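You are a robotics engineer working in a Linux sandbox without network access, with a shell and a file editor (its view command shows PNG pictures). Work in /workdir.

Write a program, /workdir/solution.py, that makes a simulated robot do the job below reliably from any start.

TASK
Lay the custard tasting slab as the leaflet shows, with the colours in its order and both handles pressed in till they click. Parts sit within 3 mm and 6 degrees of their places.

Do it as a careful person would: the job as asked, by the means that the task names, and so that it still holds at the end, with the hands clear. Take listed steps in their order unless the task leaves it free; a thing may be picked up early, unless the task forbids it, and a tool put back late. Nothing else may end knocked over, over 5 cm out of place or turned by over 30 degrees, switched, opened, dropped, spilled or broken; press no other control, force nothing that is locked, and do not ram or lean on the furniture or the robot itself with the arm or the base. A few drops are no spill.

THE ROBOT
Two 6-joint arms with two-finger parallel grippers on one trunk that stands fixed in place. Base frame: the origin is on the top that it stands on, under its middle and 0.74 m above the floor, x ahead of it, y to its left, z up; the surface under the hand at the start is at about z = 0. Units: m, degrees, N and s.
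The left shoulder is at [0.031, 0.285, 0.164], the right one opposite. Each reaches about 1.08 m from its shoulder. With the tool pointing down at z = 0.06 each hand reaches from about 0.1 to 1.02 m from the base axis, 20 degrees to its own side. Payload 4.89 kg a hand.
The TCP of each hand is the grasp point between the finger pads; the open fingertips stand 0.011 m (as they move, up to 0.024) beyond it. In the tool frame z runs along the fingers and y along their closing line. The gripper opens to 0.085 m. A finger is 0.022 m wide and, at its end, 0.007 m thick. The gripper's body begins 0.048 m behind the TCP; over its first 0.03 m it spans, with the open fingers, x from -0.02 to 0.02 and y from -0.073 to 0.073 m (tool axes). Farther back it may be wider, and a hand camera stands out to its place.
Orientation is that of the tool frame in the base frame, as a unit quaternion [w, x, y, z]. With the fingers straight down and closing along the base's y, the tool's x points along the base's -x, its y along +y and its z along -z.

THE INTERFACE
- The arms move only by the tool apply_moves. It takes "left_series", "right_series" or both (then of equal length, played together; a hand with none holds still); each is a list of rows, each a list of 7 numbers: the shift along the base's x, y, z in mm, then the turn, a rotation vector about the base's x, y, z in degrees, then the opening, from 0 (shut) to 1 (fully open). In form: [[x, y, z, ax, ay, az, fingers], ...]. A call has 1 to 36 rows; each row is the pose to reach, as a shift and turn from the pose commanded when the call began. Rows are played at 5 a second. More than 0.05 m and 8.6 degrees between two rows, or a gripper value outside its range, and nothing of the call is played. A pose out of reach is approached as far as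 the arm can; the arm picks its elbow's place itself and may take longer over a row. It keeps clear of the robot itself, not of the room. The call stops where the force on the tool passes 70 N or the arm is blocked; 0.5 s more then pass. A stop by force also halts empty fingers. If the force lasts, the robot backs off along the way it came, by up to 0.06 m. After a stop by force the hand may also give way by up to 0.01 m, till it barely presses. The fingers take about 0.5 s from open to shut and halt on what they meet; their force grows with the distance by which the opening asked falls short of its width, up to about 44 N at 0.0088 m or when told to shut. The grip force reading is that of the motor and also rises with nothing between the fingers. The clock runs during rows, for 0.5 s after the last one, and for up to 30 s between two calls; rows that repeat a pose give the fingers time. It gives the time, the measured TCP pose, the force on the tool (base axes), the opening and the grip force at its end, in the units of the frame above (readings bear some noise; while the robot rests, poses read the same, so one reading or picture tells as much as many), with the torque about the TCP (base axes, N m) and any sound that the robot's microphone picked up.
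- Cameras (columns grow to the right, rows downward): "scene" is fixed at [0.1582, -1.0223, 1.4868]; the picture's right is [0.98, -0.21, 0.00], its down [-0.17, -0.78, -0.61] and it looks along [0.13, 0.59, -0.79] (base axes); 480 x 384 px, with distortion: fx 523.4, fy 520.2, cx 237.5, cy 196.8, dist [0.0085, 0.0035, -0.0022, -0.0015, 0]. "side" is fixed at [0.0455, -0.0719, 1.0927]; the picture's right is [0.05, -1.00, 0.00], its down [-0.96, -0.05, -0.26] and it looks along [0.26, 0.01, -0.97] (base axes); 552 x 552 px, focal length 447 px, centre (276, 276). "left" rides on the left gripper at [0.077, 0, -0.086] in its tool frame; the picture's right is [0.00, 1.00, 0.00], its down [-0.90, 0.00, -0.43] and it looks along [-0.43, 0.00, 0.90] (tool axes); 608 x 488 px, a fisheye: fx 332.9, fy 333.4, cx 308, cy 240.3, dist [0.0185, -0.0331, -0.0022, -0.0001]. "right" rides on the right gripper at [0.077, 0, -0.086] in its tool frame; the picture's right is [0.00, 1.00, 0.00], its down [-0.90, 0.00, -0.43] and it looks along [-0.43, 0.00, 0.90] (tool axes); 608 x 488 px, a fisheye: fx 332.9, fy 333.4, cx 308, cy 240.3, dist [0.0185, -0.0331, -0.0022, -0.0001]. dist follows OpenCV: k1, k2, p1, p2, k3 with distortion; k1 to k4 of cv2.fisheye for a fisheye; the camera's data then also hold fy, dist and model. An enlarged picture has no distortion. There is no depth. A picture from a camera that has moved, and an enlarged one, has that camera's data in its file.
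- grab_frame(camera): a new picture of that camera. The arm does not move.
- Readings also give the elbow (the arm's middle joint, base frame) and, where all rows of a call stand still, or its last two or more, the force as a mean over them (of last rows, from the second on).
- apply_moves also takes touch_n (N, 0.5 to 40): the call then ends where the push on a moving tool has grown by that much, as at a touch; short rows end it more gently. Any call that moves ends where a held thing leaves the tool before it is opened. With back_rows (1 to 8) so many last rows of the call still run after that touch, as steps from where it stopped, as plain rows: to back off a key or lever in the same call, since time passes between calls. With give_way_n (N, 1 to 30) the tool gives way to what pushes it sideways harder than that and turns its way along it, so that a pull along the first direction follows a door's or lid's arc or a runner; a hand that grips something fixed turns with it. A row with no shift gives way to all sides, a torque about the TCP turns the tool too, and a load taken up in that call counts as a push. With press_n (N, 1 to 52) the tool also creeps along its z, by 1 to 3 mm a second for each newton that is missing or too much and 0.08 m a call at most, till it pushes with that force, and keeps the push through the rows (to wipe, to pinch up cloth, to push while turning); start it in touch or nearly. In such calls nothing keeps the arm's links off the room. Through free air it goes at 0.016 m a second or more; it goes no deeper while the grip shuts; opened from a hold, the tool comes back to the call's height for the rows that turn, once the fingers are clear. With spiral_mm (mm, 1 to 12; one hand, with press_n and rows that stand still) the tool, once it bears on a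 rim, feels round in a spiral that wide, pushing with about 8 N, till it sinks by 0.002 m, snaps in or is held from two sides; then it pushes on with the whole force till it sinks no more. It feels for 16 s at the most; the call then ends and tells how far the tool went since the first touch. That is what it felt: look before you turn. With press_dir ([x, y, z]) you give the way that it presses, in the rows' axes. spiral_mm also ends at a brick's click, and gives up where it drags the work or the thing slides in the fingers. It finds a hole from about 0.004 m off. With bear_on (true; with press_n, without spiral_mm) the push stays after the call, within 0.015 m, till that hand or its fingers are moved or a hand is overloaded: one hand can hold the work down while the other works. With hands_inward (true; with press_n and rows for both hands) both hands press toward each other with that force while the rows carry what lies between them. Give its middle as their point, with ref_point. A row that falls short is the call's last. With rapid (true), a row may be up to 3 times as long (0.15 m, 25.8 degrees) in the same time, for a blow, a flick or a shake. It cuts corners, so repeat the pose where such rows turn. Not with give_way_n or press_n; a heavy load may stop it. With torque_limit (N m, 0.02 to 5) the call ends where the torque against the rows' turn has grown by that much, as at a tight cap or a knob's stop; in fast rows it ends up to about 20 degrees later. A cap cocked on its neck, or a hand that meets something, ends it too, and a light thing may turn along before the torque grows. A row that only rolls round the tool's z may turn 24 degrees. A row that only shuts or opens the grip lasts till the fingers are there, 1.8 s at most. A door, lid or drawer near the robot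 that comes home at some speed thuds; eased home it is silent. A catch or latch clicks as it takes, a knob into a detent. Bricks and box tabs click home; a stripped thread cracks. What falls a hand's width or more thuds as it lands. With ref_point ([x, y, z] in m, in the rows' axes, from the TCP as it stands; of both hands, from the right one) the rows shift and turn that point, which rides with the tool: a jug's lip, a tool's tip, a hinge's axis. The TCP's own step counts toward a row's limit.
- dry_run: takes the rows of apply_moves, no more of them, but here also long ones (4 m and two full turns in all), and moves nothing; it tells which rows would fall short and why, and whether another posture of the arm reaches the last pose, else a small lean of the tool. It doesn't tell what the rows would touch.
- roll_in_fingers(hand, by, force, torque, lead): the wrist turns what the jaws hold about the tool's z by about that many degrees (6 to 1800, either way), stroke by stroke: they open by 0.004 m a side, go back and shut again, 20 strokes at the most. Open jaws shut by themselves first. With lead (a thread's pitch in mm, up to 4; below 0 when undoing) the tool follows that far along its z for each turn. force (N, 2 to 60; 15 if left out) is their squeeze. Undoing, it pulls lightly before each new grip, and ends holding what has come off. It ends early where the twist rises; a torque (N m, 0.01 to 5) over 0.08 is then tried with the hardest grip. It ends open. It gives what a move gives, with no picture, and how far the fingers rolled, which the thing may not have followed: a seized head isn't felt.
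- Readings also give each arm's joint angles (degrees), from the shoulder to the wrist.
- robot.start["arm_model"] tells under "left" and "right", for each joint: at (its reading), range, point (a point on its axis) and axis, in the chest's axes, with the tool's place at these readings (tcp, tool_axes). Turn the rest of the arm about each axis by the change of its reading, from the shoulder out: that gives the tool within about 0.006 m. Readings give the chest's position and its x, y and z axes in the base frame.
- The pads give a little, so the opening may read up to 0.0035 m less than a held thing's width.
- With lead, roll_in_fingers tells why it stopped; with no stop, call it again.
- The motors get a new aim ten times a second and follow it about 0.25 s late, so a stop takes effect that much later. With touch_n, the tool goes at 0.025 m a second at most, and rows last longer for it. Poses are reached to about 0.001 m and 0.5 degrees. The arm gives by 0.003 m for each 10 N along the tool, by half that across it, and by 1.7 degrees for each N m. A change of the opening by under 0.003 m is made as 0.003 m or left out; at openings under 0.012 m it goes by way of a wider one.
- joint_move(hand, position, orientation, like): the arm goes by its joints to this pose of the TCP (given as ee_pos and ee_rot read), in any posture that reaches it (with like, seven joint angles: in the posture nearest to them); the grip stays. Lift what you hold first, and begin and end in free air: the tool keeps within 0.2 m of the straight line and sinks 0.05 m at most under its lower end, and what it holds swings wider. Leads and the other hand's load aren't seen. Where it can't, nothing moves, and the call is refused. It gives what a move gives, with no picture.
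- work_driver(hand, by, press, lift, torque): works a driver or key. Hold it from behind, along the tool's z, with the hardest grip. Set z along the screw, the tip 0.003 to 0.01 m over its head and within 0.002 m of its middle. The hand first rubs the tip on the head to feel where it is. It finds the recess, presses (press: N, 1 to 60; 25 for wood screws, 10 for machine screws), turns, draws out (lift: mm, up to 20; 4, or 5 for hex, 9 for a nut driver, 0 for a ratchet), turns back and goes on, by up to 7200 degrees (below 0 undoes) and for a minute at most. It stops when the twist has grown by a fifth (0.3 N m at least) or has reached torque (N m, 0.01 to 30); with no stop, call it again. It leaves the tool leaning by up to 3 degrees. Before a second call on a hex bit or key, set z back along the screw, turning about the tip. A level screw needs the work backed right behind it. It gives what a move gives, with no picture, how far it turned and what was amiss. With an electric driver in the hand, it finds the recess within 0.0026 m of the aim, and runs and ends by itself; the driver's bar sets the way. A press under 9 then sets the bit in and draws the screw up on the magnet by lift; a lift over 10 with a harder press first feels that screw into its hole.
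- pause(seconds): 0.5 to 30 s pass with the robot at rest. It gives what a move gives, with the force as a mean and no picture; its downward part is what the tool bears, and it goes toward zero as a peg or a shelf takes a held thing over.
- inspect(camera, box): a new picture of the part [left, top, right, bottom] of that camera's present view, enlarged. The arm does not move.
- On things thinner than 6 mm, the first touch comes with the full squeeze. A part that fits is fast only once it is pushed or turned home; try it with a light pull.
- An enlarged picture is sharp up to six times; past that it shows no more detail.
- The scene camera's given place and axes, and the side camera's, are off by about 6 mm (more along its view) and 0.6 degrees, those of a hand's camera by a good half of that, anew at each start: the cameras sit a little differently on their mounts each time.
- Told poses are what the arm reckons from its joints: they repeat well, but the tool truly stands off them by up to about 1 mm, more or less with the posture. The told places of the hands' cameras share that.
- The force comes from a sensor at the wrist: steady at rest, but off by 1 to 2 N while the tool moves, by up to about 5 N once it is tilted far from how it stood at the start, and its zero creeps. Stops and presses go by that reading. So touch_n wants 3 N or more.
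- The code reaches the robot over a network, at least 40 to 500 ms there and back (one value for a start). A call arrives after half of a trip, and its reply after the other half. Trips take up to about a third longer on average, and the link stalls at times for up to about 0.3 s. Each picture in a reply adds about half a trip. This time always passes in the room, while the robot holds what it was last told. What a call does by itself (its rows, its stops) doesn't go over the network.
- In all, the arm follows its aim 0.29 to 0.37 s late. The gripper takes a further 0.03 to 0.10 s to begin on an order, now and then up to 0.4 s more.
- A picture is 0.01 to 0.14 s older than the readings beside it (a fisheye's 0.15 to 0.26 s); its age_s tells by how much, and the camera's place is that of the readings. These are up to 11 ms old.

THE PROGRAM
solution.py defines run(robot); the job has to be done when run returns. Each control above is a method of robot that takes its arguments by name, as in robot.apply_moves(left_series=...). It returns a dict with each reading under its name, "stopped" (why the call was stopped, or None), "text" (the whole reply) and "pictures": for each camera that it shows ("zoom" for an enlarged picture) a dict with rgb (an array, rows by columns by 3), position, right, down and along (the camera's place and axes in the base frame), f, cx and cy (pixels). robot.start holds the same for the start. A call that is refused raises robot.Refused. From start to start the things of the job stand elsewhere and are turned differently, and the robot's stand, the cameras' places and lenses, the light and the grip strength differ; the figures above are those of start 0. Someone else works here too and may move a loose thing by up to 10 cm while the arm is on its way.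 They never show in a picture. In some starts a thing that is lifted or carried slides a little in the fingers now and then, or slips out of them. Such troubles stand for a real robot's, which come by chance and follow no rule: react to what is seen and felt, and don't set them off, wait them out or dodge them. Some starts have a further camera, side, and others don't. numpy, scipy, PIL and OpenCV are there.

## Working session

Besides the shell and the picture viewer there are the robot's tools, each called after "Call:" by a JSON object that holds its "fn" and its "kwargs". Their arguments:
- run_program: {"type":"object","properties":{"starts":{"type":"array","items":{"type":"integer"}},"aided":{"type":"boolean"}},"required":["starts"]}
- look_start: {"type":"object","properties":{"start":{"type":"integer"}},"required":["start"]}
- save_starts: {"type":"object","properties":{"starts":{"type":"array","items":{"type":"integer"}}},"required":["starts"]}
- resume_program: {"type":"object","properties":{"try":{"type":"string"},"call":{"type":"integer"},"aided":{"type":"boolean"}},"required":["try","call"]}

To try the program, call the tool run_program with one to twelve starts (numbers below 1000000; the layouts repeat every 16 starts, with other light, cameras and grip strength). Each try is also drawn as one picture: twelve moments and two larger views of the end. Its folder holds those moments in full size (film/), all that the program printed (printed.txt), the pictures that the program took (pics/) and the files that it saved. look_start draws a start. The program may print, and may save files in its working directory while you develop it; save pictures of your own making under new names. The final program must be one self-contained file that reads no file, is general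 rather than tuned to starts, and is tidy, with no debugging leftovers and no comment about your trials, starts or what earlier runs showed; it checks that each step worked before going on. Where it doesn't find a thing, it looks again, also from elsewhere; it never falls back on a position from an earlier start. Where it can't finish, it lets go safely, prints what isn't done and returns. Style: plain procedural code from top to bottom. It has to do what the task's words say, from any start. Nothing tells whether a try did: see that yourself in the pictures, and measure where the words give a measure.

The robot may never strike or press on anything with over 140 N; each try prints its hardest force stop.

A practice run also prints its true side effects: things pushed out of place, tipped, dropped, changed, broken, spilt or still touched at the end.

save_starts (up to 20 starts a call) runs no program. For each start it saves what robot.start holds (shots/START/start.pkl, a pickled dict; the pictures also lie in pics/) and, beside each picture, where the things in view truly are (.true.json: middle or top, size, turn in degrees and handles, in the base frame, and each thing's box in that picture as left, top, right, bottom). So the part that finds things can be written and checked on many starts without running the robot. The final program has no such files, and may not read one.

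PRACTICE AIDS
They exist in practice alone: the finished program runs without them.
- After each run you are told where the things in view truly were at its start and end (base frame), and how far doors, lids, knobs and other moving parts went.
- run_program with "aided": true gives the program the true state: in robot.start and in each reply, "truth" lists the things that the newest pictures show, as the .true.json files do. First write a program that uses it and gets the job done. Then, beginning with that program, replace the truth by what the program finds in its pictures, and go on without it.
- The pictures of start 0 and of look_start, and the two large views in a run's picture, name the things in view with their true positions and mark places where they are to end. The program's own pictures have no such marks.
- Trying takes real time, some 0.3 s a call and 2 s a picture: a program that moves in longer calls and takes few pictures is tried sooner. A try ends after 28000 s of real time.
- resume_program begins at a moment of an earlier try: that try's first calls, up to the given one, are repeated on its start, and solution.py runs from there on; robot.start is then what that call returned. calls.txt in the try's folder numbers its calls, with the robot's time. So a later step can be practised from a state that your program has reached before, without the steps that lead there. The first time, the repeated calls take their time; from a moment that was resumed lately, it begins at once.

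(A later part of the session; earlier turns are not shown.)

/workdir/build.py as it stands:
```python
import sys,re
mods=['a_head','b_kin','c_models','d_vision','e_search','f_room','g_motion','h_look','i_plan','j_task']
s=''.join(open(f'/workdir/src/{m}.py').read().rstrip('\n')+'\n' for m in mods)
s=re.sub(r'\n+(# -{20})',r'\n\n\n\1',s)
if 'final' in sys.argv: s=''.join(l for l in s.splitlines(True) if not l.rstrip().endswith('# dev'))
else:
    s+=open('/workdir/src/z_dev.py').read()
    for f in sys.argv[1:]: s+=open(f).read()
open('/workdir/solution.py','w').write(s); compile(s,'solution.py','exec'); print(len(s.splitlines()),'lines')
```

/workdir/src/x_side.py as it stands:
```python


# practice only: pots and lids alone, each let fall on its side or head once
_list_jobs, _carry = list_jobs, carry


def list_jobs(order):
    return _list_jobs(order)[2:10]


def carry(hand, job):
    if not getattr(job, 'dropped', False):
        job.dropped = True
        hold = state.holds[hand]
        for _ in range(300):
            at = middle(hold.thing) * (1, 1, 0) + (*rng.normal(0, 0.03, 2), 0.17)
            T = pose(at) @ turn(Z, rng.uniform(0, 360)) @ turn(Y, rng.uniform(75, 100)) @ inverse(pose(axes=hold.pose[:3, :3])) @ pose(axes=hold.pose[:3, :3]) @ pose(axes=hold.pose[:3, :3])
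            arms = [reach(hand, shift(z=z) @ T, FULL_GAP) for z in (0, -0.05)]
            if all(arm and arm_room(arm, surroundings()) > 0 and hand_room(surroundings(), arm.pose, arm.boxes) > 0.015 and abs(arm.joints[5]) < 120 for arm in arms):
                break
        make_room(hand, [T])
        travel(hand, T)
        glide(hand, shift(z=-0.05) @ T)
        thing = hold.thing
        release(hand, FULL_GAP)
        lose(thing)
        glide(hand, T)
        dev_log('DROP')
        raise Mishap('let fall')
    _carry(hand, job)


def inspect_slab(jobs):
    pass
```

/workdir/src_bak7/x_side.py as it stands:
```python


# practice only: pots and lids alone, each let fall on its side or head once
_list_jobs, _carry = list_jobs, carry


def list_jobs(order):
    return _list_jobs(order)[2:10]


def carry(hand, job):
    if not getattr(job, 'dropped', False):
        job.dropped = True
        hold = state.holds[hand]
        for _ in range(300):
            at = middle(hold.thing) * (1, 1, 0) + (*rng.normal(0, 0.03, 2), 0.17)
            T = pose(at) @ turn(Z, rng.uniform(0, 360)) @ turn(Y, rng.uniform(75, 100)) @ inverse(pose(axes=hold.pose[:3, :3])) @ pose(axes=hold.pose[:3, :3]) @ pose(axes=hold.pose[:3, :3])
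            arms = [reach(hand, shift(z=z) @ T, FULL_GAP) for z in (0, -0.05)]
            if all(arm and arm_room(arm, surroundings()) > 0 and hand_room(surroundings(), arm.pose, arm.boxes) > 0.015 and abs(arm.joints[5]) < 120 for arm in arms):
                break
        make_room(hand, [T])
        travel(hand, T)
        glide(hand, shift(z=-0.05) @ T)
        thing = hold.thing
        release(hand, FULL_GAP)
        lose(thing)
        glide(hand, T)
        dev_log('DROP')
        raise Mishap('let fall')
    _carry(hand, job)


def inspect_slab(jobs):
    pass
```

Call:
{"fn": "run_program", "kwargs": {"starts": [134,135,136,137,138,139,140,141,142,143,144,145]}}

```text
start 134: the program ran to its end; ended at 1368 s after 680 calls; force stops 0; side effects: none; picture: runs/022_start134/film.png
truly, at the start (base frame, m): marble slab middle [0.403, 0.012, 0.011], turned -86.0 degrees; yellow custard pot middle [0.253, 0.334, 0.027], turned -90.0 degrees; yellow flavour tag middle [0.26, -0.283, 0.027], turned -77.0 degrees; brown custard pot middle [0.34, 0.334, 0.027], turned -90.0 degrees; brown flavour tag middle [0.202, -0.297, 0.027], turned -77.0 degrees; pink custard pot middle [0.253, 0.422, 0.027], turned -90.0 degrees; pink flavour tag middle [0.275, -0.347, 0.027], turned -77.0 degrees; green custard pot middle [0.34, 0.422, 0.027], turned -90.0 degrees; green flavour tag middle [0.216, -0.36, 0.027], turned -77.0 degrees; glass lid middle [0.416, 0.422, 0.024], turned -90.0 degrees; glass lid middle [0.541, 0.449, 0.021], turned -131.0 degrees; glass lid middle [0.416, 0.334, 0.024], turned -90.0 degrees; glass lid middle [0.519, 0.316, 0.024], turned -9.0 degrees; tasting spoon middle [0.418, -0.257, 0.024], turned -77.0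 degrees; tasting spoon middle [0.43, -0.308, 0.024], turned -77.0 degrees; tasting spoon middle [0.442, -0.36, 0.024], turned -77.0 degrees
truly, at the end (base frame, m): marble slab middle [0.403, 0.012, 0.011], turned -86.0 degrees; yellow custard pot middle [0.392, 0.117, 0.032], turned -150.0 degrees; yellow flavour tag middle [0.332, 0.113, 0.031], turned -86.0 degrees; brown custard pot middle [0.397, 0.047, 0.032], turned -168.0 degrees; brown flavour tag middle [0.337, 0.043, 0.031], turned -87.0 degrees; pink custard pot middle [0.401, -0.023, 0.032], turned -153.0 degrees; pink flavour tag middle [0.341, -0.027, 0.031], turned -87.0 degrees; green custard pot middle [0.406, -0.093, 0.032], turned 170.0 degrees; green flavour tag middle [0.346, -0.096, 0.031], turned -87.0 degrees; glass lid middle [0.401, -0.023, 0.059], turned 180.0 degrees; glass lid middle [0.406, -0.092, 0.059], turned -89.0 degrees; glass lid middle [0.393, 0.116, 0.059], turned -167.0 degrees; glass lid middle [0.397, 0.046, 0.059], turned -86.0 degrees; tasting spoon middle [0.453, 0.131, 0.061], turned -87.0 degrees; tasting spoon middle [0.456, 0.074, 0.061], turned -86.0 degrees; tasting spoon middle [0.464, -0.042, 0.061], turned -85.0 degrees
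pink pot at 35 mm: the pink pot is not where it was
spoon at -115 mm: the spoon has shifted in the hand
spoon at -58 mm: the spoon has shifted in the hand
The slab is laid.

start 135: the program ran to its end; ended at 1424 s after 722 calls; force stops 0; side effects: none; picture: runs/022_start135/film.png
truly, at the start (base frame, m): marble slab middle [0.391, 0.068, 0.011], turned -93.0 degrees; yellow custard pot middle [0.253, 0.384, 0.027], turned -90.0 degrees; yellow flavour tag middle [0.293, -0.17, 0.027], turned -90.0 degrees; brown custard pot middle [0.34, 0.384, 0.027], turned -90.0 degrees; brown flavour tag middle [0.233, -0.17, 0.027], turned -90.0 degrees; pink custard pot middle [0.253, 0.472, 0.027], turned -90.0 degrees; pink flavour tag middle [0.293, -0.235, 0.027], turned -90.0 degrees; green custard pot middle [0.34, 0.472, 0.027], turned -90.0 degrees; green flavour tag middle [0.233, -0.235, 0.027], turned -90.0 degrees; glass lid middle [0.399, 0.303, 0.024], turned -69.0 degrees; glass lid middle [0.527, 0.525, 0.022], turned -141.0 degrees; glass lid middle [0.416, 0.384, 0.024], turned -90.0 degrees; glass lid middle [0.495, 0.307, 0.024], turned -91.0 degrees; tasting spoon middle [0.453, -0.18, 0.024], turned -90.0 degrees; tasting spoon middle [0.453, -0.233, 0.024], turned -90.0 degrees; tasting spoon middle [0.453, -0.286, 0.024], turned -90.0 degrees
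truly, at the end (base frame, m): marble slab middle [0.391, 0.068, 0.011], turned -93.0 degrees; yellow custard pot middle [0.391, 0.173, 0.032], turned 162.0 degrees; yellow flavour tag middle [0.332, 0.177, 0.031], turned -93.0 degrees; brown custard pot middle [0.389, 0.103, 0.032], turned -64.0 degrees; brown flavour tag middle [0.328, 0.107, 0.031], turned -93.0 degrees; pink custard pot middle [0.385, 0.034, 0.032], turned 110.0 degrees; pink flavour tag middle [0.325, 0.036, 0.031], turned -92.0 degrees; green custard pot middle [0.382, -0.036, 0.032], turned -75.0 degrees; green flavour tag middle [0.322, -0.034, 0.031], turned -92.0 degrees; glass lid middle [0.392, 0.173, 0.059], turned -41.0 degrees; glass lid middle [0.382, -0.037, 0.059], turned 161.0 degrees; glass lid middle [0.386, 0.034, 0.059], turned -70.0 degrees; glass lid middle [0.388, 0.104, 0.059], turned -65.0 degrees; tasting spoon middle [0.453, 0.18, 0.061], turned -91.0 degrees; tasting spoon middle [0.451, 0.124, 0.061], turned -93.0 degrees; tasting spoon middle [0.446, 0.008, 0.061], turned -92.0 degrees
spoon at -58 mm: the spoon has shifted in the hand
spoon at -58 mm: the spoon has shifted in the hand
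spoon at -58 mm: the spoon does not sit right
The slab is laid.

start 136: the program ran to its end; ended at 1408 s after 677 calls; force stops 0; side effects: none; picture: runs/022_start136/film.png
truly, at the start (base frame, m): marble slab middle [0.408, -0.038, 0.011], turned -83.0 degrees; yellow custard pot middle [0.253, 0.284, 0.027], turned -90.0 degrees; yellow flavour tag middle [0.293, -0.27, 0.027], turned -90.0 degrees; brown custard pot middle [0.34, 0.284, 0.027], turned -90.0 degrees; brown flavour tag middle [0.233, -0.27, 0.027], turned -90.0 degrees; pink custard pot middle [0.253, 0.372, 0.027], turned -90.0 degrees; pink flavour tag middle [0.293, -0.335, 0.027], turned -90.0 degrees; green custard pot middle [0.34, 0.372, 0.027], turned -90.0 degrees; green flavour tag middle [0.233, -0.335, 0.027], turned -90.0 degrees; glass lid middle [0.416, 0.372, 0.024], turned -90.0 degrees; glass lid middle [0.542, 0.372, 0.021], turned -93.0 degrees; glass lid middle [0.419, 0.299, 0.024], turned 8.0 degrees; glass lid middle [0.527, 0.257, 0.024], turned 10.0 degrees; tasting spoon middle [0.453, -0.28, 0.024], turned -90.0 degrees; tasting spoon middle [0.453, -0.333, 0.024], turned -90.0 degrees; tasting spoon middle [0.453, -0.386, 0.024], turned -90.0 degrees
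truly, at the end (base frame, m): marble slab middle [0.408, -0.038, 0.011], turned -83.0 degrees; yellow custard pot middle [0.391, 0.065, 0.032], turned -171.0 degrees; yellow flavour tag middle [0.331, 0.058, 0.031], turned -82.0 degrees; brown custard pot middle [0.4, -0.004, 0.032], turned 178.0 degrees; brown flavour tag middle [0.34, -0.011, 0.031], turned -82.0 degrees; pink custard pot middle [0.409, -0.073, 0.032], turned 176.0 degrees; pink flavour tag middle [0.349, -0.082, 0.031], turned -82.0 degrees; green custard pot middle [0.418, -0.143, 0.032], turned 151.0 degrees; green flavour tag middle [0.359, -0.151, 0.031], turned -82.0 degrees; glass lid middle [0.408, -0.074, 0.059], turned 153.0 degrees; glass lid middle [0.418, -0.143, 0.059], turned -55.0 degrees; glass lid middle [0.391, 0.064, 0.059], turned -95.0 degrees; glass lid middle [0.4, -0.005, 0.059], turned -87.0 degrees; tasting spoon middle [0.45, 0.084, 0.061], turned -80.0 degrees; tasting spoon middle [0.458, 0.027, 0.061], turned -82.0 degrees; tasting spoon middle [0.473, -0.087, 0.061], turned -80.0 degrees
handle at 162 mm: the handle is not where it was
green tag at 105 mm: the green tag is not where it was
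spoon at 58 mm: the spoon has shifted in the hand
The slab is laid.

start 137: the program ran to its end; ended at 1161 s after 628 calls; force stops 0; side effects: none; picture: runs/022_start137/film.png
truly, at the start (base frame, m): marble slab middle [0.388, 0.062, 0.011], turned -96.0 degrees; yellow custard pot middle [0.272, 0.401, 0.027], turned -90.0 degrees; yellow flavour tag middle [0.279, -0.219, 0.027], turned -83.0 degrees; brown custard pot middle [0.366, 0.311, 0.027], turned 2.0 degrees; brown flavour tag middle [0.219, -0.226, 0.027], turned -83.0 degrees; pink custard pot middle [0.273, 0.489, 0.027], turned -90.0 degrees; pink flavour tag middle [0.287, -0.283, 0.027], turned -83.0 degrees; green custard pot middle [0.34, 0.451, 0.027], turned -2.0 degrees; green flavour tag middle [0.228, -0.291, 0.027], turned -83.0 degrees; glass lid middle [0.436, 0.487, 0.024], turned -90.0 degrees; glass lid middle [0.537, 0.503, 0.024], turned -104.0 degrees; glass lid middle [0.435, 0.399, 0.024], turned -90.0 degrees; glass lid middle [0.515, 0.399, 0.024], turned -90.0 degrees; tasting spoon middle [0.438, -0.208, 0.024], turned -83.0 degrees; tasting spoon middle [0.445, -0.261, 0.024], turned -83.0 degrees; tasting spoon middle [0.452, -0.313, 0.024], turned -83.0 degrees
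truly, at the end (base frame, m): marble slab middle [0.388, 0.062, 0.011], turned -96.0 degrees; yellow custard pot middle [0.396, 0.167, 0.032], turned -29.0 degrees; yellow flavour tag middle [0.337, 0.173, 0.031], turned -96.0 degrees; brown custard pot middle [0.389, 0.097, 0.032], turned -61.0 degrees; brown flavour tag middle [0.329, 0.104, 0.031], turned -96.0 degrees; pink custard pot middle [0.38, 0.028, 0.032], turned -52.0 degrees; pink flavour tag middle [0.321, 0.034, 0.031], turned 84.0 degrees; green custard pot middle [0.372, -0.043, 0.032], turned -100.0 degrees; green flavour tag middle [0.313, -0.036, 0.031], turned -96.0 degrees; glass lid middle [0.381, 0.027, 0.059], turned 168.0 degrees; glass lid middle [0.373, -0.043, 0.059], turned 158.0 degrees; glass lid middle [0.397, 0.166, 0.059], turned -154.0 degrees; glass lid middle [0.389, 0.097, 0.059], turned -171.0 degrees; tasting spoon middle [0.458, 0.169, 0.061], turned -95.0 degrees; tasting spoon middle [0.452, 0.114, 0.061], turned -96.0 degrees; tasting spoon middle [0.439, -0.002, 0.061], turned -97.0 degrees
spoon at -58 mm: the spoon has shifted in the hand
The slab is laid.

start 138: the program ran to its end; ended at 1171 s after 622 calls; force stops 0; side effects: none; picture: runs/022_start138/film.png
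truly, at the start (base frame, m): marble slab middle [0.363, -0.027, 0.011], turned -94.0 degrees; yellow custard pot middle [0.253, 0.284, 0.027], turned -90.0 degrees; yellow flavour tag middle [0.287, -0.286, 0.027], turned -91.0 degrees; brown custard pot middle [0.34, 0.284, 0.027], turned -90.0 degrees; brown flavour tag middle [0.227, -0.285, 0.027], turned -91.0 degrees; pink custard pot middle [0.253, 0.372, 0.027], turned -90.0 degrees; pink flavour tag middle [0.286, -0.351, 0.027], turned -91.0 degrees; green custard pot middle [0.34, 0.372, 0.027], turned -90.0 degrees; green flavour tag middle [0.226, -0.35, 0.027], turned -91.0 degrees; glass lid middle [0.476, 0.205, 0.024], turned -166.0 degrees; glass lid middle [0.522, 0.387, 0.024], turned 56.0 degrees; glass lid middle [0.454, 0.298, 0.024], turned 23.0 degrees; glass lid middle [0.432, 0.428, 0.021], turned -175.0 degrees; tasting spoon middle [0.446, -0.297, 0.024], turned -91.0 degrees; tasting spoon middle [0.446, -0.35, 0.024], turned -91.0 degrees; tasting spoon middle [0.445, -0.403, 0.024], turned -91.0 degrees
truly, at the end (base frame, m): marble slab middle [0.363, -0.027, 0.011], turned -94.0 degrees; yellow custard pot middle [0.367, 0.079, 0.032], turned 0.0 degrees; yellow flavour tag middle [0.307, 0.083, 0.031], turned -95.0 degrees; brown custard pot middle [0.362, 0.009, 0.032], turned 159.0 degrees; brown flavour tag middle [0.302, 0.012, 0.031], turned -94.0 degrees; pink custard pot middle [0.356, -0.062, 0.032], turned -21.0 degrees; pink flavour tag middle [0.296, -0.056, 0.031], turned -95.0 degrees; green custard pot middle [0.351, -0.131, 0.032], turned -178.0 degrees; green flavour tag middle [0.291, -0.126, 0.031], turned -94.0 degrees; glass lid middle [0.367, 0.078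, 0.059], turned 139.0 degrees; glass lid middle [0.356, -0.062, 0.059], turned -26.0 degrees; glass lid middle [0.361, 0.008, 0.059], turned -52.0 degrees; glass lid middle [0.351, -0.132, 0.059], turned 20.0 degrees; tasting spoon middle [0.429, 0.084, 0.061], turned -94.0 degrees; tasting spoon middle [0.425, 0.026, 0.061], turned -97.0 degrees; tasting spoon middle [0.417, -0.089, 0.061], turned -96.0 degrees
spoon at -58 mm: the spoon has shifted in the hand
The slab is laid.

start 139: the program ran to its end; ended at 1624 s after 746 calls; force stops 0; side effects: none; picture: runs/022_start139/film.png
truly, at the start (base frame, m): marble slab middle [0.42, 0.012, 0.011], turned -90.0 degrees; yellow custard pot middle [0.253, 0.334, 0.027], turned -90.0 degrees; yellow flavour tag middle [0.283, -0.229, 0.027], turned -88.0 degrees; brown custard pot middle [0.44, 0.322, 0.027], turned -2.0 degrees; brown flavour tag middle [0.223, -0.231, 0.027], turned -88.0 degrees; pink custard pot middle [0.253, 0.422, 0.027], turned -90.0 degrees; pink flavour tag middle [0.285, -0.294, 0.027], turned -88.0 degrees; green custard pot middle [0.325, 0.331, 0.027], turned -173.0 degrees; green flavour tag middle [0.225, -0.296, 0.027], turned -88.0 degrees; glass lid middle [0.416, 0.422, 0.024], turned -90.0 degrees; glass lid middle [0.527, 0.363, 0.024], turned 104.0 degrees; glass lid middle [0.394, 0.244, 0.024], turned 166.0 degrees; glass lid middle [0.537, 0.273, 0.022], turned -86.0 degrees; tasting spoon middle [0.442, -0.233, 0.024], turned -88.0 degrees; tasting spoon middle [0.444, -0.286, 0.024], turned -88.0 degrees; tasting spoon middle [0.446, -0.339, 0.024], turned -88.0 degrees
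truly, at the end (base frame, m): marble slab middle [0.42, 0.012, 0.011], turned -90.0 degrees; yellow custard pot middle [0.416, 0.117, 0.032], turned -3.0 degrees; yellow flavour tag middle [0.356, 0.117, 0.031], turned -90.0 degrees; brown custard pot middle [0.417, 0.047, 0.032], turned 7.0 degrees; brown flavour tag middle [0.356, 0.047, 0.031], turned -89.0 degrees; pink custard pot middle [0.416, -0.023, 0.032], turned -26.0 degrees; pink flavour tag middle [0.355, -0.023, 0.031], turned -90.0 degrees; green custard pot middle [0.415, -0.092, 0.032], turned 109.0 degrees; green flavour tag middle [0.356, -0.092, 0.031], turned -90.0 degrees; glass lid middle [0.416, -0.093, 0.059], turned -178.0 degrees; glass lid middle [0.416, -0.023, 0.059], turned 20.0 degrees; glass lid middle [0.416, 0.117, 0.059], turned 109.0 degrees; glass lid middle [0.416, 0.046, 0.059], turned -161.0 degrees; tasting spoon middle [0.479, 0.127, 0.061], turned -88.0 degrees; tasting spoon middle [0.479, 0.07, 0.061], turned -91.0 degrees; tasting spoon middle [0.478, -0.045, 0.061], turned -89.0 degrees
brown pot at -35 mm: the brown pot slipped out
spoon at -58 mm: the spoon does not sit right
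The slab is laid.

start 140: the program ran to its end; ended at 1058 s after 609 calls; force stops 0; side effects: none; picture: runs/022_start140/film.png
truly, at the start (base frame, m): marble slab middle [0.396, 0.066, 0.011], turned -89.0 degrees; yellow custard pot middle [0.253, 0.384, 0.027], turned -90.0 degrees; yellow flavour tag middle [0.293, -0.17, 0.027], turned -90.0 degrees; brown custard pot middle [0.391, 0.394, 0.027], turned 148.0 degrees; brown flavour tag middle [0.233, -0.17, 0.027], turned -90.0 degrees; pink custard pot middle [0.253, 0.472, 0.027], turned -90.0 degrees; pink flavour tag middle [0.293, -0.235, 0.027], turned -90.0 degrees; green custard pot middle [0.34, 0.472, 0.027], turned -90.0 degrees; green flavour tag middle [0.233, -0.235, 0.027], turned -90.0 degrees; glass lid middle [0.416, 0.472, 0.024], turned -90.0 degrees; glass lid middle [0.511, 0.473, 0.024], turned -3.0 degrees; glass lid middle [0.433, 0.303, 0.024], turned 3.0 degrees; glass lid middle [0.496, 0.384, 0.024], turned -90.0 degrees; tasting spoon middle [0.452, -0.18, 0.024], turned -90.0 degrees; tasting spoon middle [0.452, -0.233, 0.024], turned -90.0 degrees; tasting spoon middle [0.452, -0.286, 0.024], turned -90.0 degrees
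truly, at the end (base frame, m): marble slab middle [0.396, 0.066, 0.011], turned -89.0 degrees; yellow custard pot middle [0.391, 0.171, 0.032], turned -9.0 degrees; yellow flavour tag middle [0.331, 0.17, 0.031], turned -89.0 degrees; brown custard pot middle [0.392, 0.101, 0.032], turned 79.0 degrees; brown flavour tag middle [0.332, 0.1, 0.031], turned -89.0 degrees; pink custard pot middle [0.393, 0.03, 0.032], turned -35.0 degrees; pink flavour tag middle [0.333, 0.03, 0.031], turned -88.0 degrees; green custard pot middle [0.394, -0.039, 0.032], turned 164.0 degrees; green flavour tag middle [0.334, -0.04, 0.031], turned -89.0 degrees; glass lid middle [0.394, 0.03, 0.059], turned -177.0 degrees; glass lid middle [0.395, -0.039, 0.059], turned -89.0 degrees; glass lid middle [0.391, 0.17, 0.059], turned -51.0 degrees; glass lid middle [0.393, 0.1, 0.059], turned -162.0 degrees; tasting spoon middle [0.452, 0.183, 0.061], turned -87.0 degrees; tasting spoon middle [0.453, 0.126, 0.061], turned -90.0 degrees; tasting spoon middle [0.455, 0.01, 0.061], turned -88.0 degrees
The slab is laid.

start 141: the program ran to its end; ended at 1126 s after 625 calls; force stops 0; side effects: none; picture: runs/022_start141/film.png
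truly, at the start (base frame, m): marble slab middle [0.378, 0.02, 0.011], turned -90.0 degrees; yellow custard pot middle [0.253, 0.334, 0.027], turned -90.0 degrees; yellow flavour tag middle [0.274, -0.217, 0.027], turned -87.0 degrees; brown custard pot middle [0.34, 0.334, 0.027], turned -90.0 degrees; brown flavour tag middle [0.214, -0.219, 0.027], turned -87.0 degrees; pink custard pot middle [0.253, 0.422, 0.027], turned -90.0 degrees; pink flavour tag middle [0.277, -0.282, 0.027], turned -87.0 degrees; green custard pot middle [0.421, 0.258, 0.027], turned 72.0 degrees; green flavour tag middle [0.217, -0.284, 0.027], turned -87.0 degrees; glass lid middle [0.242, 0.18, 0.015], turned -6.0 degrees; glass lid middle [0.496, 0.398, 0.024], turned -22.0 degrees; glass lid middle [0.416, 0.334, 0.024], turned -90.0 degrees; glass lid middle [0.337, 0.447, 0.024], turned 49.0 degrees; tasting spoon middle [0.434, -0.22, 0.024], turned -87.0 degrees; tasting spoon middle [0.436, -0.272, 0.024], turned -87.0 degrees; tasting spoon middle [0.439, -0.325, 0.024], turned -87.0 degrees
truly, at the end (base frame, m): marble slab middle [0.378, 0.02, 0.011], turned -90.0 degrees; yellow custard pot middle [0.374, 0.125, 0.032], turned -148.0 degrees; yellow flavour tag middle [0.314, 0.125, 0.031], turned -90.0 degrees; brown custard pot middle [0.374, 0.055, 0.032], turned -177.0 degrees; brown flavour tag middle [0.314, 0.056, 0.031], turned -89.0 degrees; pink custard pot middle [0.374, -0.015, 0.032], turned -168.0 degrees; pink flavour tag middle [0.314, -0.015, 0.031], turned -90.0 degrees; green custard pot middle [0.374, -0.085, 0.032], turned 10.0 degrees; green flavour tag middle [0.314, -0.085, 0.031], turned -90.0 degrees; glass lid middle [0.375, 0.054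, 0.059], turned -56.0 degrees; glass lid middle [0.374, -0.015, 0.059], turned -101.0 degrees; glass lid middle [0.374, 0.124, 0.059], turned -173.0 degrees; glass lid middle [0.374, -0.086, 0.059], turned -64.0 degrees; tasting spoon middle [0.436, 0.134, 0.061], turned -90.0 degrees; tasting spoon middle [0.436, 0.078, 0.061], turned -91.0 degrees; tasting spoon middle [0.436, -0.039, 0.061], turned -90.0 degrees
brown tag at -35 mm: the brown tag is not where it was
The slab is laid.

start 142: the program ran to its end; ended at 1425 s after 747 calls; force stops 0; side effects: none; picture: runs/022_start142/film.png
truly, at the start (base frame, m): marble slab middle [0.392, 0.06, 0.011], turned 96.0 degrees; yellow custard pot middle [0.253, 0.384, 0.027], turned -90.0 degrees; yellow flavour tag middle [0.275, -0.217, 0.027], turned -84.0 degrees; brown custard pot middle [0.376, 0.32, 0.027], turned 74.0 degrees; brown flavour tag middle [0.215, -0.223, 0.027], turned -84.0 degrees; pink custard pot middle [0.253, 0.472, 0.027], turned -90.0 degrees; pink flavour tag middle [0.281, -0.282, 0.027], turned -84.0 degrees; green custard pot middle [0.34, 0.472, 0.027], turned -90.0 degrees; green flavour tag middle [0.222, -0.288, 0.027], turned -84.0 degrees; glass lid middle [0.416, 0.472, 0.024], turned -90.0 degrees; glass lid middle [0.496, 0.472, 0.024], turned -90.0 degrees; glass lid middle [0.463, 0.301, 0.024], turned -60.0 degrees; glass lid middle [0.496, 0.384, 0.024], turned -90.0 degrees; tasting spoon middle [0.435, -0.212, 0.024], turned -84.0 degrees; tasting spoon middle [0.44, -0.264, 0.024], turned -84.0 degrees; tasting spoon middle [0.445, -0.317, 0.024], turned -84.0 degrees
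truly, at the end (base frame, m): marble slab middle [0.392, 0.06, 0.011], turned 96.0 degrees; yellow custard pot middle [0.406, -0.044, 0.032], turned -138.0 degrees; yellow flavour tag middle [0.466, -0.037, 0.031], turned -84.0 degrees; brown custard pot middle [0.4, 0.026, 0.032], turned 12.0 degrees; brown flavour tag middle [0.459, 0.032, 0.031], turned -84.0 degrees; pink custard pot middle [0.392, 0.095, 0.032], turned -162.0 degrees; pink flavour tag middle [0.452, 0.102, 0.031], turned -85.0 degrees; green custard pot middle [0.386, 0.165, 0.032], turned 172.0 degrees; green flavour tag middle [0.445, 0.171, 0.031], turned -84.0 degrees; glass lid middle [0.393, 0.095, 0.059], turned -170.0 degrees; glass lid middle [0.386, 0.164, 0.059], turned -165.0 degrees; glass lid middle [0.407, -0.044, 0.059], turned -135.0 degrees; glass lid middle [0.401, 0.025, 0.059], turned -162.0 degrees; tasting spoon middle [0.346, -0.059, 0.061], turned 98.0 degrees; tasting spoon middle [0.34, -0.004, 0.061], turned 94.0 degrees; tasting spoon middle [0.329, 0.112, 0.061], turned 96.0 degrees
yellow pot at -105 mm: the yellow pot slipped out
brown tag at -35 mm: the brown tag slipped out
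spoon at 115 mm: the spoon is not where it was
The slab is laid.

start 143: the program ran to its end; ended at 1225 s after 679 calls; force stops 0; side effects: none; picture: runs/022_start143/film.png
truly, at the start (base frame, m): marble slab middle [0.334, 0.074, 0.011], turned -92.0 degrees; yellow custard pot middle [0.253, 0.384, 0.027], turned -90.0 degrees; yellow flavour tag middle [0.293, -0.17, 0.027], turned -90.0 degrees; brown custard pot middle [0.34, 0.384, 0.027], turned -90.0 degrees; brown flavour tag middle [0.233, -0.17, 0.027], turned -90.0 degrees; pink custard pot middle [0.253, 0.472, 0.027], turned -90.0 degrees; pink flavour tag middle [0.293, -0.235, 0.027], turned -90.0 degrees; green custard pot middle [0.325, 0.476, 0.027], turned 171.0 degrees; green flavour tag middle [0.233, -0.235, 0.027], turned -90.0 degrees; glass lid middle [0.416, 0.472, 0.024], turned -90.0 degrees; glass lid middle [0.523, 0.482, 0.024], turned -152.0 degrees; glass lid middle [0.416, 0.384, 0.024], turned -90.0 degrees; glass lid middle [0.49, 0.309, 0.024], turned -4.0 degrees; tasting spoon middle [0.453, -0.18, 0.024], turned -90.0 degrees; tasting spoon middle [0.453, -0.233, 0.024], turned -90.0 degrees; tasting spoon middle [0.453, -0.286, 0.024], turned -90.0 degrees
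truly, at the end (base frame, m): marble slab middle [0.334, 0.074, 0.011], turned -92.0 degrees; yellow custard pot middle [0.334, 0.178, 0.032], turned -32.0 degrees; yellow flavour tag middle [0.273, 0.181, 0.031], turned -92.0 degrees; brown custard pot middle [0.331, 0.109, 0.032], turned -62.0 degrees; brown flavour tag middle [0.271, 0.11, 0.031], turned -92.0 degrees; pink custard pot middle [0.329, 0.039, 0.032], turned -66.0 degrees; pink flavour tag middle [0.269, 0.041, 0.031], turned -91.0 degrees; green custard pot middle [0.326, -0.031, 0.032], turned 168.0 degrees; green flavour tag middle [0.267, -0.029, 0.031], turned -91.0 degrees; glass lid middle [0.33, 0.039, 0.059], turned -116.0 degrees; glass lid middle [0.327, -0.032, 0.059], turned -156.0 degrees; glass lid middle [0.332, 0.109, 0.059], turned -105.0 degrees; glass lid middle [0.334, 0.179, 0.059], turned -2.0 degrees; tasting spoon middle [0.396, 0.187, 0.061], turned -92.0 degrees; tasting spoon middle [0.393, 0.13, 0.061], turned -93.0 degrees; tasting spoon middle [0.39, 0.013, 0.061], turned -91.0 degrees
green tag at 105 mm: the green tag slipped out
spoon at -115 mm: the spoon does not sit right
The slab is laid.

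start 144: the program ran to its end; ended at 1068 s after 618 calls; force stops 0; side effects: none; picture: runs/022_start144/film.png
truly, at the start (base frame, m): marble slab middle [0.334, 0.055, 0.011], turned -91.0 degrees; yellow custard pot middle [0.253, 0.384, 0.027], turned -90.0 degrees; yellow flavour tag middle [0.289, -0.184, 0.027], turned -92.0 degrees; brown custard pot middle [0.38, 0.389, 0.027], turned -30.0 degrees; brown flavour tag middle [0.229, -0.181, 0.027], turned -92.0 degrees; pink custard pot middle [0.253, 0.472, 0.027], turned -90.0 degrees; pink flavour tag middle [0.286, -0.249, 0.027], turned -92.0 degrees; green custard pot middle [0.34, 0.472, 0.027], turned -90.0 degrees; green flavour tag middle [0.226, -0.246, 0.027], turned -92.0 degrees; glass lid middle [0.416, 0.472, 0.024], turned -90.0 degrees; glass lid middle [0.52, 0.464, 0.024], turned 21.0 degrees; glass lid middle [0.381, 0.296, 0.024], turned 97.0 degrees; glass lid middle [0.526, 0.368, 0.024], turned -172.0 degrees; tasting spoon middle [0.447, -0.201, 0.024], turned -92.0 degrees; tasting spoon middle [0.445, -0.254, 0.024], turned -92.0 degrees; tasting spoon middle [0.443, -0.307, 0.024], turned -92.0 degrees
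truly, at the end (base frame, m): marble slab middle [0.334, 0.055, 0.011], turned -91.0 degrees; yellow custard pot middle [0.333, 0.16, 0.032], turned -129.0 degrees; yellow flavour tag middle [0.272, 0.161, 0.031], turned -91.0 degrees; brown custard pot middle [0.331, 0.09, 0.032], turned -94.0 degrees; brown flavour tag middle [0.271, 0.091, 0.031], turned -91.0 degrees; pink custard pot middle [0.329, 0.02, 0.032], turned -156.0 degrees; pink flavour tag middle [0.269, 0.022, 0.031], turned -91.0 degrees; green custard pot middle [0.327, -0.05, 0.032], turned 179.0 degrees; green flavour tag middle [0.267, -0.048, 0.031], turned -91.0 degrees; glass lid middle [0.33, 0.02, 0.059], turned -144.0 degrees; glass lid middle [0.328, -0.05, 0.059], turned -42.0 degrees; glass lid middle [0.333, 0.159, 0.059], turned 60.0 degrees; glass lid middle [0.332, 0.09, 0.059], turned 139.0 degrees; tasting spoon middle [0.395, 0.168, 0.061], turned -90.0 degrees; tasting spoon middle [0.392, 0.111, 0.061], turned -93.0 degrees; tasting spoon middle [0.39, -0.005, 0.061], turned -92.0 degrees
spoon at -58 mm: the spoon has shifted in the hand
The slab is laid.

start 145: the program ran to its end; ended at 1387 s after 677 calls; force stops 0; side effects: none; picture: runs/022_start145/film.png
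truly, at the start (base frame, m): marble slab middle [0.361, 0.062, 0.011], turned -89.0 degrees; yellow custard pot middle [0.253, 0.384, 0.027], turned -90.0 degrees; yellow flavour tag middle [0.293, -0.17, 0.027], turned -90.0 degrees; brown custard pot middle [0.34, 0.384, 0.027], turned -90.0 degrees; brown flavour tag middle [0.233, -0.17, 0.027], turned -90.0 degrees; pink custard pot middle [0.253, 0.472, 0.027], turned -90.0 degrees; pink flavour tag middle [0.293, -0.235, 0.027], turned -90.0 degrees; green custard pot middle [0.34, 0.472, 0.027], turned -90.0 degrees; green flavour tag middle [0.233, -0.235, 0.027], turned -90.0 degrees; glass lid middle [0.416, 0.472, 0.024], turned -90.0 degrees; glass lid middle [0.496, 0.472, 0.024], turned -90.0 degrees; glass lid middle [0.416, 0.384, 0.024], turned -90.0 degrees; glass lid middle [0.534, 0.338, 0.023], turned -101.0 degrees; tasting spoon middle [0.452, -0.18, 0.024], turned -90.0 degrees; tasting spoon middle [0.452, -0.233, 0.024], turned -90.0 degrees; tasting spoon middle [0.452, -0.286, 0.024], turned -90.0 degrees
truly, at the end (base frame, m): marble slab middle [0.361, 0.062, 0.011], turned -89.0 degrees; yellow custard pot middle [0.356, 0.167, 0.032], turned -156.0 degrees; yellow flavour tag middle [0.295, 0.165, 0.031], turned -89.0 degrees; brown custard pot middle [0.356, 0.096, 0.032], turned 176.0 degrees; brown flavour tag middle [0.297, 0.096, 0.031], turned -88.0 degrees; pink custard pot middle [0.358, 0.027, 0.032], turned -177.0 degrees; pink flavour tag middle [0.298, 0.025, 0.031], turned -89.0 degrees; green custard pot middle [0.359, -0.043, 0.032], turned 159.0 degrees; green flavour tag middle [0.299, -0.044, 0.031], turned -88.0 degrees; glass lid middle [0.358, 0.026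, 0.059], turned -165.0 degrees; glass lid middle [0.36, -0.044, 0.059], turned -180.0 degrees; glass lid middle [0.355, 0.166, 0.059], turned -175.0 degrees; glass lid middle [0.356, 0.096, 0.059], turned -81.0 degrees; tasting spoon middle [0.416, 0.178, 0.061], turned -89.0 degrees; tasting spoon middle [0.417, 0.121, 0.061], turned -88.0 degrees; tasting spoon middle [0.42, 0.005, 0.061], turned -87.0 degrees
handle at 162 mm: the handle has shifted in the hand
handle at 162 mm: the handle has shifted in the hand
The slab is laid.
```

```bash
cd /workdir && for s in 135 139 143; do echo == $s; grep -v -e register -e ' pic ' runs/022_start$s/log.txt | grep -B12 -A16 'does not sit' | cut -c6- | cut -c1-170; done
```

```text
== 135
1156 hold spoon 0.887 mm[0.3 -0.2 -0.3] deg[0.1 0.1 0.1]
1157 MISHAP spoon at -58 mm the spoon has shifted in the hand
1157 carry right None 3.5
1164 hold spoon 0.873 mm[-0.1 0.3 0.1] deg[-0.0 0.0 0.0]
1172 grip left spoon 0.0088 0.0088 (0.700 2.4 -1.8)
1177 carry left 0.444 None
1200 hold spoon 0.903 mm[0.9 0.1 -2.8] deg[-0.9 0.0 -0.2]
1209 lower 4 mm[0.1 0.0 -0.0] deg[-0.1 0.0 0.1] (1.1 0.500 1.6) True 0
1218 verify spoon (0.958 0.958 0.958 0.959 0.825 0.887 0.871) 0.0011 3.0 mm[-0.3 1.0 -0.6] deg[0.0 0.0 3.0]
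1226 grip left spoon 0.0088 0.0088 (0.100 0.500 1.1)
1240 verify spoon (0.916 0.910 0.927 0.916 0.835 0.863 0.834) 0.0014 10.3 mm[0.1 1.4 -0.5] deg[-0.2 -0.0 10.3]
1266 verify spoon (0.932 0.935 0.917 0.932 0.765 0.882 0.864) 0.0004 9.6 mm[-0.3 0.2 -0.9] deg[0.1 -0.1 9.6]
1266 MISHAP spoon at -58 mm the spoon does not sit right
1267 plan spoon [0.451 0.124 0.0614] (left 0.892 [0.0000 0.0000 -0.0060] 0.0248 0.0504)
1275 pregrasp spoon 0.991 mm[-0.4 0.2 -0.0] deg[-0.2 -0.0 1.3]
1281 at mm[-0.2 0.4 -0.2] deg[-0.0 0.1 -0.3] (-0.300 0.100 0.300) False
1282 grip left spoon 0.0084 0.0088 (-0.100 0.100 0.500)
1286 carry left 0.419 None
1301 hold spoon 0.946 mm[0.7 -0.0 -1.3] deg[0.1 -1.0 -0.1]
1310 lower 4 mm[-0.1 0.2 0.8] deg[0.3 0.2 0.1] (0.600 0.100 1.3) True 0
1318 verify spoon (0.946 0.954 0.927 0.937 0.800 0.851 0.842) 0.0008 0.482 mm[-0.6 0.6 -0.4] deg[-0.2 -0.1 -0.4]
1319 JOB spoon at 58 mm
1320 plan spoon [0.454 -0.285 0.0231] (right 4.0 [0.0000 0.0000 -0.0220] 0.0248 0.0001)
1329 pregrasp spoon 0.882 mm[-0.0 -0.3 -0.2] deg[0.3 -0.2 0.7]
1336 at mm[-0.0 -0.2 -0.2] deg[0.2 0.0 0.2] (-0.500 0.700 -1.1) False
1337 grip right spoon 0.0084 0.0088 (-0.600 0.500 -1.3)
1340 carry right None 3.5
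1354 hold spoon 0.899 mm[0.4 -0.2 -1.8] deg[-16.3 0.4 0.1]
1363 grip left spoon 0.0088 0.0088 (-1.3 3.8 -1.5)
== 139
1248 grip right spoon 0.0084 0.0088 (-1.0 -0.300 0.300)
1251 carry right None 3.4
1272 hold spoon 0.908 mm[0.4 0.5 0.4] deg[-23.6 -1.1 0.7]
1280 grip left spoon 0.0087 0.0088 (2.8 -1.0 -0.800)
1286 carry left 0.622 None
1305 hold spoon 0.892 mm[0.2 0.8 0.7] deg[0.7 0.3 -0.2]
1315 lower 4 mm[-0.2 0.7 0.2] deg[-0.4 0.1 0.1] (-0.600 2.9 1.0) True 0
1325 verify spoon (0.941 0.941 0.940 0.813 0.875 0.855 0.845) 0.0002 7.2 mm[-0.1 -0.2 -0.6] deg[-0.2 0.0 -7.2]
1350 verify spoon (0.942 0.949 0.943 0.949 0.827 0.827 0.819) 0.0005 6.5 mm[-0.3 -0.4 -0.5] deg[0.0 0.2 -6.5]
1364 grip left spoon 0.0084 0.0088 (-0.900 2.1 0.600)
1380 verify spoon (0.951 0.958 0.948 0.788 0.899 0.872 0.877) 0.0002 13.4 mm[0.1 0.2 -0.6] deg[0.9 -0.4 -13.4]
1403 verify spoon (0.946 0.946 0.950 0.779 0.826 0.813 0.818) 0.0001 15.7 mm[-0.0 0.1 -0.5] deg[0.0 0.2 -15.7]
1403 MISHAP spoon at -58 mm the spoon does not sit right
1403 plan spoon [0.477 0.0710 0.0612] (left 1.0 [0.0000 0.0000 -0.0060] 0.0248 0.237)
1413 pregrasp spoon 0.942 mm[-0.3 0.1 -0.0] deg[0.0 -0.1 3.4]
1419 at mm[-0.3 0.3 -0.7] deg[0.1 0.1 0.0] (-0.500 1.1 -0.200) False
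1422 grip left spoon 0.0084 0.0088 (-0.500 1.2 0.100)
1426 carry left 0.478 None
1442 hold spoon 0.875 mm[-0.3 0.0 -1.0] deg[-0.1 -1.2 -0.0]
1451 lower 4 mm[1.1 -0.2 0.9] deg[-0.2 -0.1 -0.1] (-0.700 1.5 0.100) True 0
1462 verify spoon (0.947 0.947 0.947 0.948 0.863 0.827 0.876) 0.0008 1.1 mm[0.8 0.0 -0.3] deg[-0.0 -0.1 -1.1]
1462 JOB spoon at 58 mm
1465 plan spoon [0.445 -0.338 0.0236] (right 4.1 [0.0000 0.0000 -0.0220] 0.0248 0.0001)
1475 pregrasp spoon 0.775 mm[-1.6 -1.1 0.0] deg[0.2 1.1 0.9]
1480 at mm[-0.0 -0.2 0.2] deg[-0.2 -0.2 0.1] (-0.900 -0.300 0.500) False
1482 grip right spoon 0.0084 0.0088 (-0.800 -0.300 0.500)
1486 carry right None 3.6
1498 hold spoon 0.931 mm[0.1 0.5 1.1] deg[-21.9 -1.8 0.3]
1508 grip left spoon 0.0087 0.0088 (2.8 0.300 -1.5)
== 143
 883 plan spoon [0.451 -0.179 0.0238] (right 3.7 [0.0000 0.0000 -0.0260] 0.0248 0.0001)
 892 pregrasp spoon 0.835 mm[-2.4 -0.5 -0.3] deg[0.3 -0.1 0.8]
 895 at mm[0.8 -0.2 0.3] deg[0.1 -0.0 -0.4] (0.200 0.200 0.400) False
 896 grip right spoon 0.0084 0.0088 (0.0000 0.200 0.500)
 899 carry right None 3.1
 909 hold spoon 0.877 mm[-0.5 0.8 -0.3] deg[-21.3 0.1 0.4]
 916 grip left spoon 0.0088 0.0088 (-0.200 1.1 0.600)
 919 carry left 0.358 None
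 934 hold spoon 0.827 mm[1.1 -0.5 -1.5] deg[-0.3 -0.5 -0.0]
 940 lower 4 mm[0.1 0.4 -0.1] deg[0.1 -0.0 -0.3] (0.200 0.200 0.400) True 0
 948 verify spoon (0.750 0.785 0.764 0.972 0.730 0.800 0.834) 0.0009 26.8 mm[-0.0 0.9 -0.8] deg[0.0 0.1 26.8]
 971 verify spoon (0.920 0.908 0.738 0.920 0.739 0.802 0.858) 0.0002 26.5 mm[-0.2 -0.1 -1.3] deg[0.1 0.4 26.5]
 971 MISHAP spoon at -115 mm the spoon does not sit right
 971 plan spoon [0.394 0.188 0.0622] (left 0.787 [0.0000 0.0000 -0.0060] 0.0248 0.287)
 979 pregrasp spoon 0.986 mm[0.4 0.6 -0.0] deg[-0.1 -0.3 0.3]
 982 at mm[-0.1 -0.1 -0.0] deg[0.0 0.1 -0.3] (0.400 0.400 -0.600) False
 983 grip left spoon 0.0084 0.0088 (0.0000 0.0000 -0.800)
 986 carry left 0.377 None
1002 hold spoon 0.913 mm[-0.5 0.2 0.3] deg[0.7 -1.3 0.1]
1006 lower 4 mm[-0.3 0.0 13.1] deg[-0.0 0.1 0.1] (0.100 0.700 -1.5) True 0
1009 lower 7 mm[0.3 0.0 -0.2] deg[0.0 -0.0 0.1] (0.300 0.0000 -0.300) True 0
1018 verify spoon (0.980 0.980 0.980 0.980 0.843 0.874 0.826) 0.0010 2.9 mm[0.7 0.7 -0.6] deg[-0.1 0.1 -2.9]
1022 grip left spoon 0.0084 0.0088 (-0.300 0.0000 -0.200)
1032 verify spoon (0.957 0.957 0.962 0.956 0.815 0.828 0.859) 0.0011 0.427 mm[1.1 0.0 -0.4] deg[-0.1 0.2 -0.3]
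1032 JOB spoon at -58 mm
1033 plan spoon [0.451 -0.232 0.0237] (right 3.8 [0.0000 0.0000 -0.0220] 0.0248 0.0001)
1042 pregrasp spoon 0.822 mm[-1.7 -0.7 -0.2] deg[0.1 -0.5 0.1]
1045 at mm[-0.2 0.1 -0.4] deg[0.4 0.1 0.2] (0.100 0.0000 0.800) False
1046 grip right spoon 0.0084 0.0088 (-0.200 0.0000 0.700)
```

```bash
cd /workdir && cat src/x_drop.py && python build.py src/x_side.py
```

```text
# practice only: lets go of things on purpose, to try the recoveries
_drop = Record(left=None, rng=None)
_CHANCE = dict(tag=0.75, spoon=0.5, handle=0.5, lid=0.35, pot=0.25, shaker=0.7)
_play, _lay = play, lay


def play(hand, poses, **options):
    if hand in state.holds and _drop.left is not None and 'touch_n' not in options and len(state.holds) == 1:
        steps = np.cumsum(np.linalg.norm(np.diff([T[:3, 3] for T in [tool(hand), *poses]], axis=0), axis=1))
        if steps[-1] > _drop.left:
            _play(hand, poses[:int(np.searchsorted(steps, _drop.left)) + 1])
            _drop.left = None
            dev_log('DROP', state.holds[hand].thing.shape.name, middle(state.holds[hand].thing))
            try:
                set_fingers(hand, state.holds[hand].width + 0.007)
            finally:
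                set_fingers(hand, 0)
        _drop.left -= steps[-1]
    return _play(hand, poses, **options)


def lay(job):
    if _drop.rng is None:
        _drop.rng = np.random.default_rng(int(abs(state.robot.start['left_ee_pos'][0]) * 1e6))
    r = _drop.rng
    _drop.left = None
    if job.thing is None and r.random() < _CHANCE[job.shape.kind]:
        _drop.left = r.uniform(0.04, 0.2) if r.random() < 0.75 else r.uniform(0.2, 0.5)
    if getattr(job, 'given_up', False):
        return
    try:
        _lay(job)
    except Mishap as mishap:
        dev_log('GIVEN UP', job.name, mishap)
        job.given_up = True
        _drop.left = None
        try:
            clear_away()
            for hand in list(state.holds):
                put_aside(hand)
        except Mishap:
            pass
        if job.thing is not None and job.thing.pose is None:
            job.thing.laid = False


_inspect_slab = inspect_slab


def inspect_slab(jobs):
    _inspect_slab([job for job in jobs if job.thing is not None and job.thing.laid])
1963 lines
```

Call:
{"fn": "run_program", "kwargs": {"starts": [2,7], "aided": true}}

```text
start 2: the program ran to its end; ended at 1185 s after 487 calls; force stops 2, the hardest at 361 N; side effects: none; picture: runs/023_start2/film.png
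truly, at the start (base frame, m): marble slab middle [0.37, 0.055, 0.011], turned -90.0 degrees; yellow custard pot middle [0.253, 0.384, 0.027], turned -90.0 degrees; yellow flavour tag middle [0.293, -0.17, 0.027], turned -90.0 degrees; brown custard pot middle [0.362, 0.375, 0.027], turned -40.0 degrees; brown flavour tag middle [0.233, -0.17, 0.027], turned -90.0 degrees; pink custard pot middle [0.253, 0.472, 0.027], turned -90.0 degrees; pink flavour tag middle [0.293, -0.235, 0.027], turned -90.0 degrees; green custard pot middle [0.34, 0.472, 0.027], turned -90.0 degrees; green flavour tag middle [0.233, -0.235, 0.027], turned -90.0 degrees; glass lid middle [0.416, 0.472, 0.024], turned -90.0 degrees; glass lid middle [0.518, 0.5, 0.024], turned -22.0 degrees; glass lid middle [0.451, 0.303, 0.024], turned 16.0 degrees; glass lid middle [0.496, 0.384, 0.024], turned -90.0 degrees; tasting spoon middle [0.452, -0.18, 0.024], turned -90.0 degrees; tasting spoon middle [0.452, -0.233, 0.024], turned -90.0 degrees; tasting spoon middle [0.452, -0.286, 0.024], turned -90.0 degrees
truly, at the end (base frame, m): marble slab middle [0.37, 0.055, 0.011], turned -90.0 degrees; yellow custard pot middle [0.365, 0.16, 0.032], turned 147.0 degrees; yellow flavour tag middle [0.293, -0.17, 0.027], turned -90.0 degrees; brown custard pot middle [0.365, 0.09, 0.032], turned -155.0 degrees; brown flavour tag middle [0.233, -0.17, 0.027], turned -90.0 degrees; pink custard pot middle [0.365, 0.019, 0.032], turned 114.0 degrees; pink flavour tag middle [0.293, -0.235, 0.027], turned -90.0 degrees; green custard pot middle [0.366, -0.051, 0.032], turned -119.0 degrees; green flavour tag middle [0.233, -0.235, 0.027], turned -90.0 degrees; glass lid middle [0.365, 0.02, 0.059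], turned 169.0 degrees; glass lid middle [0.366, -0.051, 0.059], turned 168.0 degrees; glass lid middle [0.365, 0.159, 0.059], turned -21.0 degrees; glass lid middle [0.366, 0.089, 0.059], turned 114.0 degrees; tasting spoon middle [0.452, -0.18, 0.024], turned -90.0 degrees; tasting spoon middle [0.452, -0.233, 0.024], turned -90.0 degrees; tasting spoon middle [0.452, -0.286, 0.024], turned -90.0 degrees
yellow pot at -105 mm: the yellow pot is not where it was
yellow pot at -105 mm: let fall
brown pot at -35 mm: let fall
pink pot at 35 mm: let fall
pink pot at 35 mm: the pink pot slipped out
green pot at 105 mm: the left arm did not get through: stopped in row 2 (left hand): the force on the tool passed its limit at 116 N (the readings are from after the stop); the commanded pose is now the measured one
green pot at 105 mm: the left arm did not get through: it fell short
lid at -105 mm: the lid is not where it was
lid at -105 mm: let fall
lid at -35 mm: let fall
lid at 35 mm: the left arm cannot reach its goal
lid at 105 mm: let fall
The slab is laid.

start 7: the program ran to its end; ended at 1122 s after 524 calls; force stops 0; side effects: none; picture: runs/023_start7/film.png
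truly, at the start (base frame, m): marble slab middle [0.391, 0.068, 0.011], turned -93.0 degrees; yellow custard pot middle [0.253, 0.384, 0.027], turned -90.0 degrees; yellow flavour tag middle [0.293, -0.17, 0.027], turned -90.0 degrees; brown custard pot middle [0.34, 0.384, 0.027], turned -90.0 degrees; brown flavour tag middle [0.233, -0.17, 0.027], turned -90.0 degrees; pink custard pot middle [0.253, 0.472, 0.027], turned -90.0 degrees; pink flavour tag middle [0.293, -0.235, 0.027], turned -90.0 degrees; green custard pot middle [0.34, 0.472, 0.027], turned -90.0 degrees; green flavour tag middle [0.233, -0.235, 0.027], turned -90.0 degrees; glass lid middle [0.399, 0.303, 0.024], turned -69.0 degrees; glass lid middle [0.527, 0.525, 0.022], turned -141.0 degrees; glass lid middle [0.416, 0.384, 0.024], turned -90.0 degrees; glass lid middle [0.495, 0.307, 0.024], turned -91.0 degrees; tasting spoon middle [0.452, -0.18, 0.024], turned -90.0 degrees; tasting spoon middle [0.452, -0.233, 0.024], turned -90.0 degrees; tasting spoon middle [0.452, -0.286, 0.024], turned -90.0 degrees
truly, at the end (base frame, m): marble slab middle [0.391, 0.068, 0.011], turned -93.0 degrees; yellow custard pot middle [0.391, 0.174, 0.032], turned -175.0 degrees; yellow flavour tag middle [0.293, -0.17, 0.027], turned -90.0 degrees; brown custard pot middle [0.389, 0.104, 0.032], turned -113.0 degrees; brown flavour tag middle [0.233, -0.17, 0.027], turned -90.0 degrees; pink custard pot middle [0.385, 0.034, 0.032], turned -80.0 degrees; pink flavour tag middle [0.293, -0.235, 0.027], turned -90.0 degrees; green custard pot middle [0.382, -0.036, 0.032], turned 91.0 degrees; green flavour tag middle [0.233, -0.235, 0.027], turned -90.0 degrees; glass lid middle [0.392, 0.173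, 0.059], turned 159.0 degrees; glass lid middle [0.382, -0.036, 0.059], turned 92.0 degrees; glass lid middle [0.385, 0.033, 0.059], turned -124.0 degrees; glass lid middle [0.389, 0.104, 0.059], turned 73.0 degrees; tasting spoon middle [0.452, -0.18, 0.024], turned -90.0 degrees; tasting spoon middle [0.452, -0.233, 0.024], turned -90.0 degrees; tasting spoon middle [0.452, -0.286, 0.024], turned -90.0 degrees
yellow pot at -105 mm: let fall
yellow pot at -105 mm: no grip on the yellow pot is free
yellow pot at -105 mm: no grip on the yellow pot is free
brown pot at -35 mm: let fall
pink pot at 35 mm: let fall
green pot at 105 mm: let fall
lid at -105 mm: let fall
lid at -35 mm: let fall
lid at 35 mm: let fall
lid at 105 mm: the left arm did not get through: stopped in row 13 (left hand): the arm was blocked (forearm on something outside); the commanded pose is now the measured one
The slab is laid.
```

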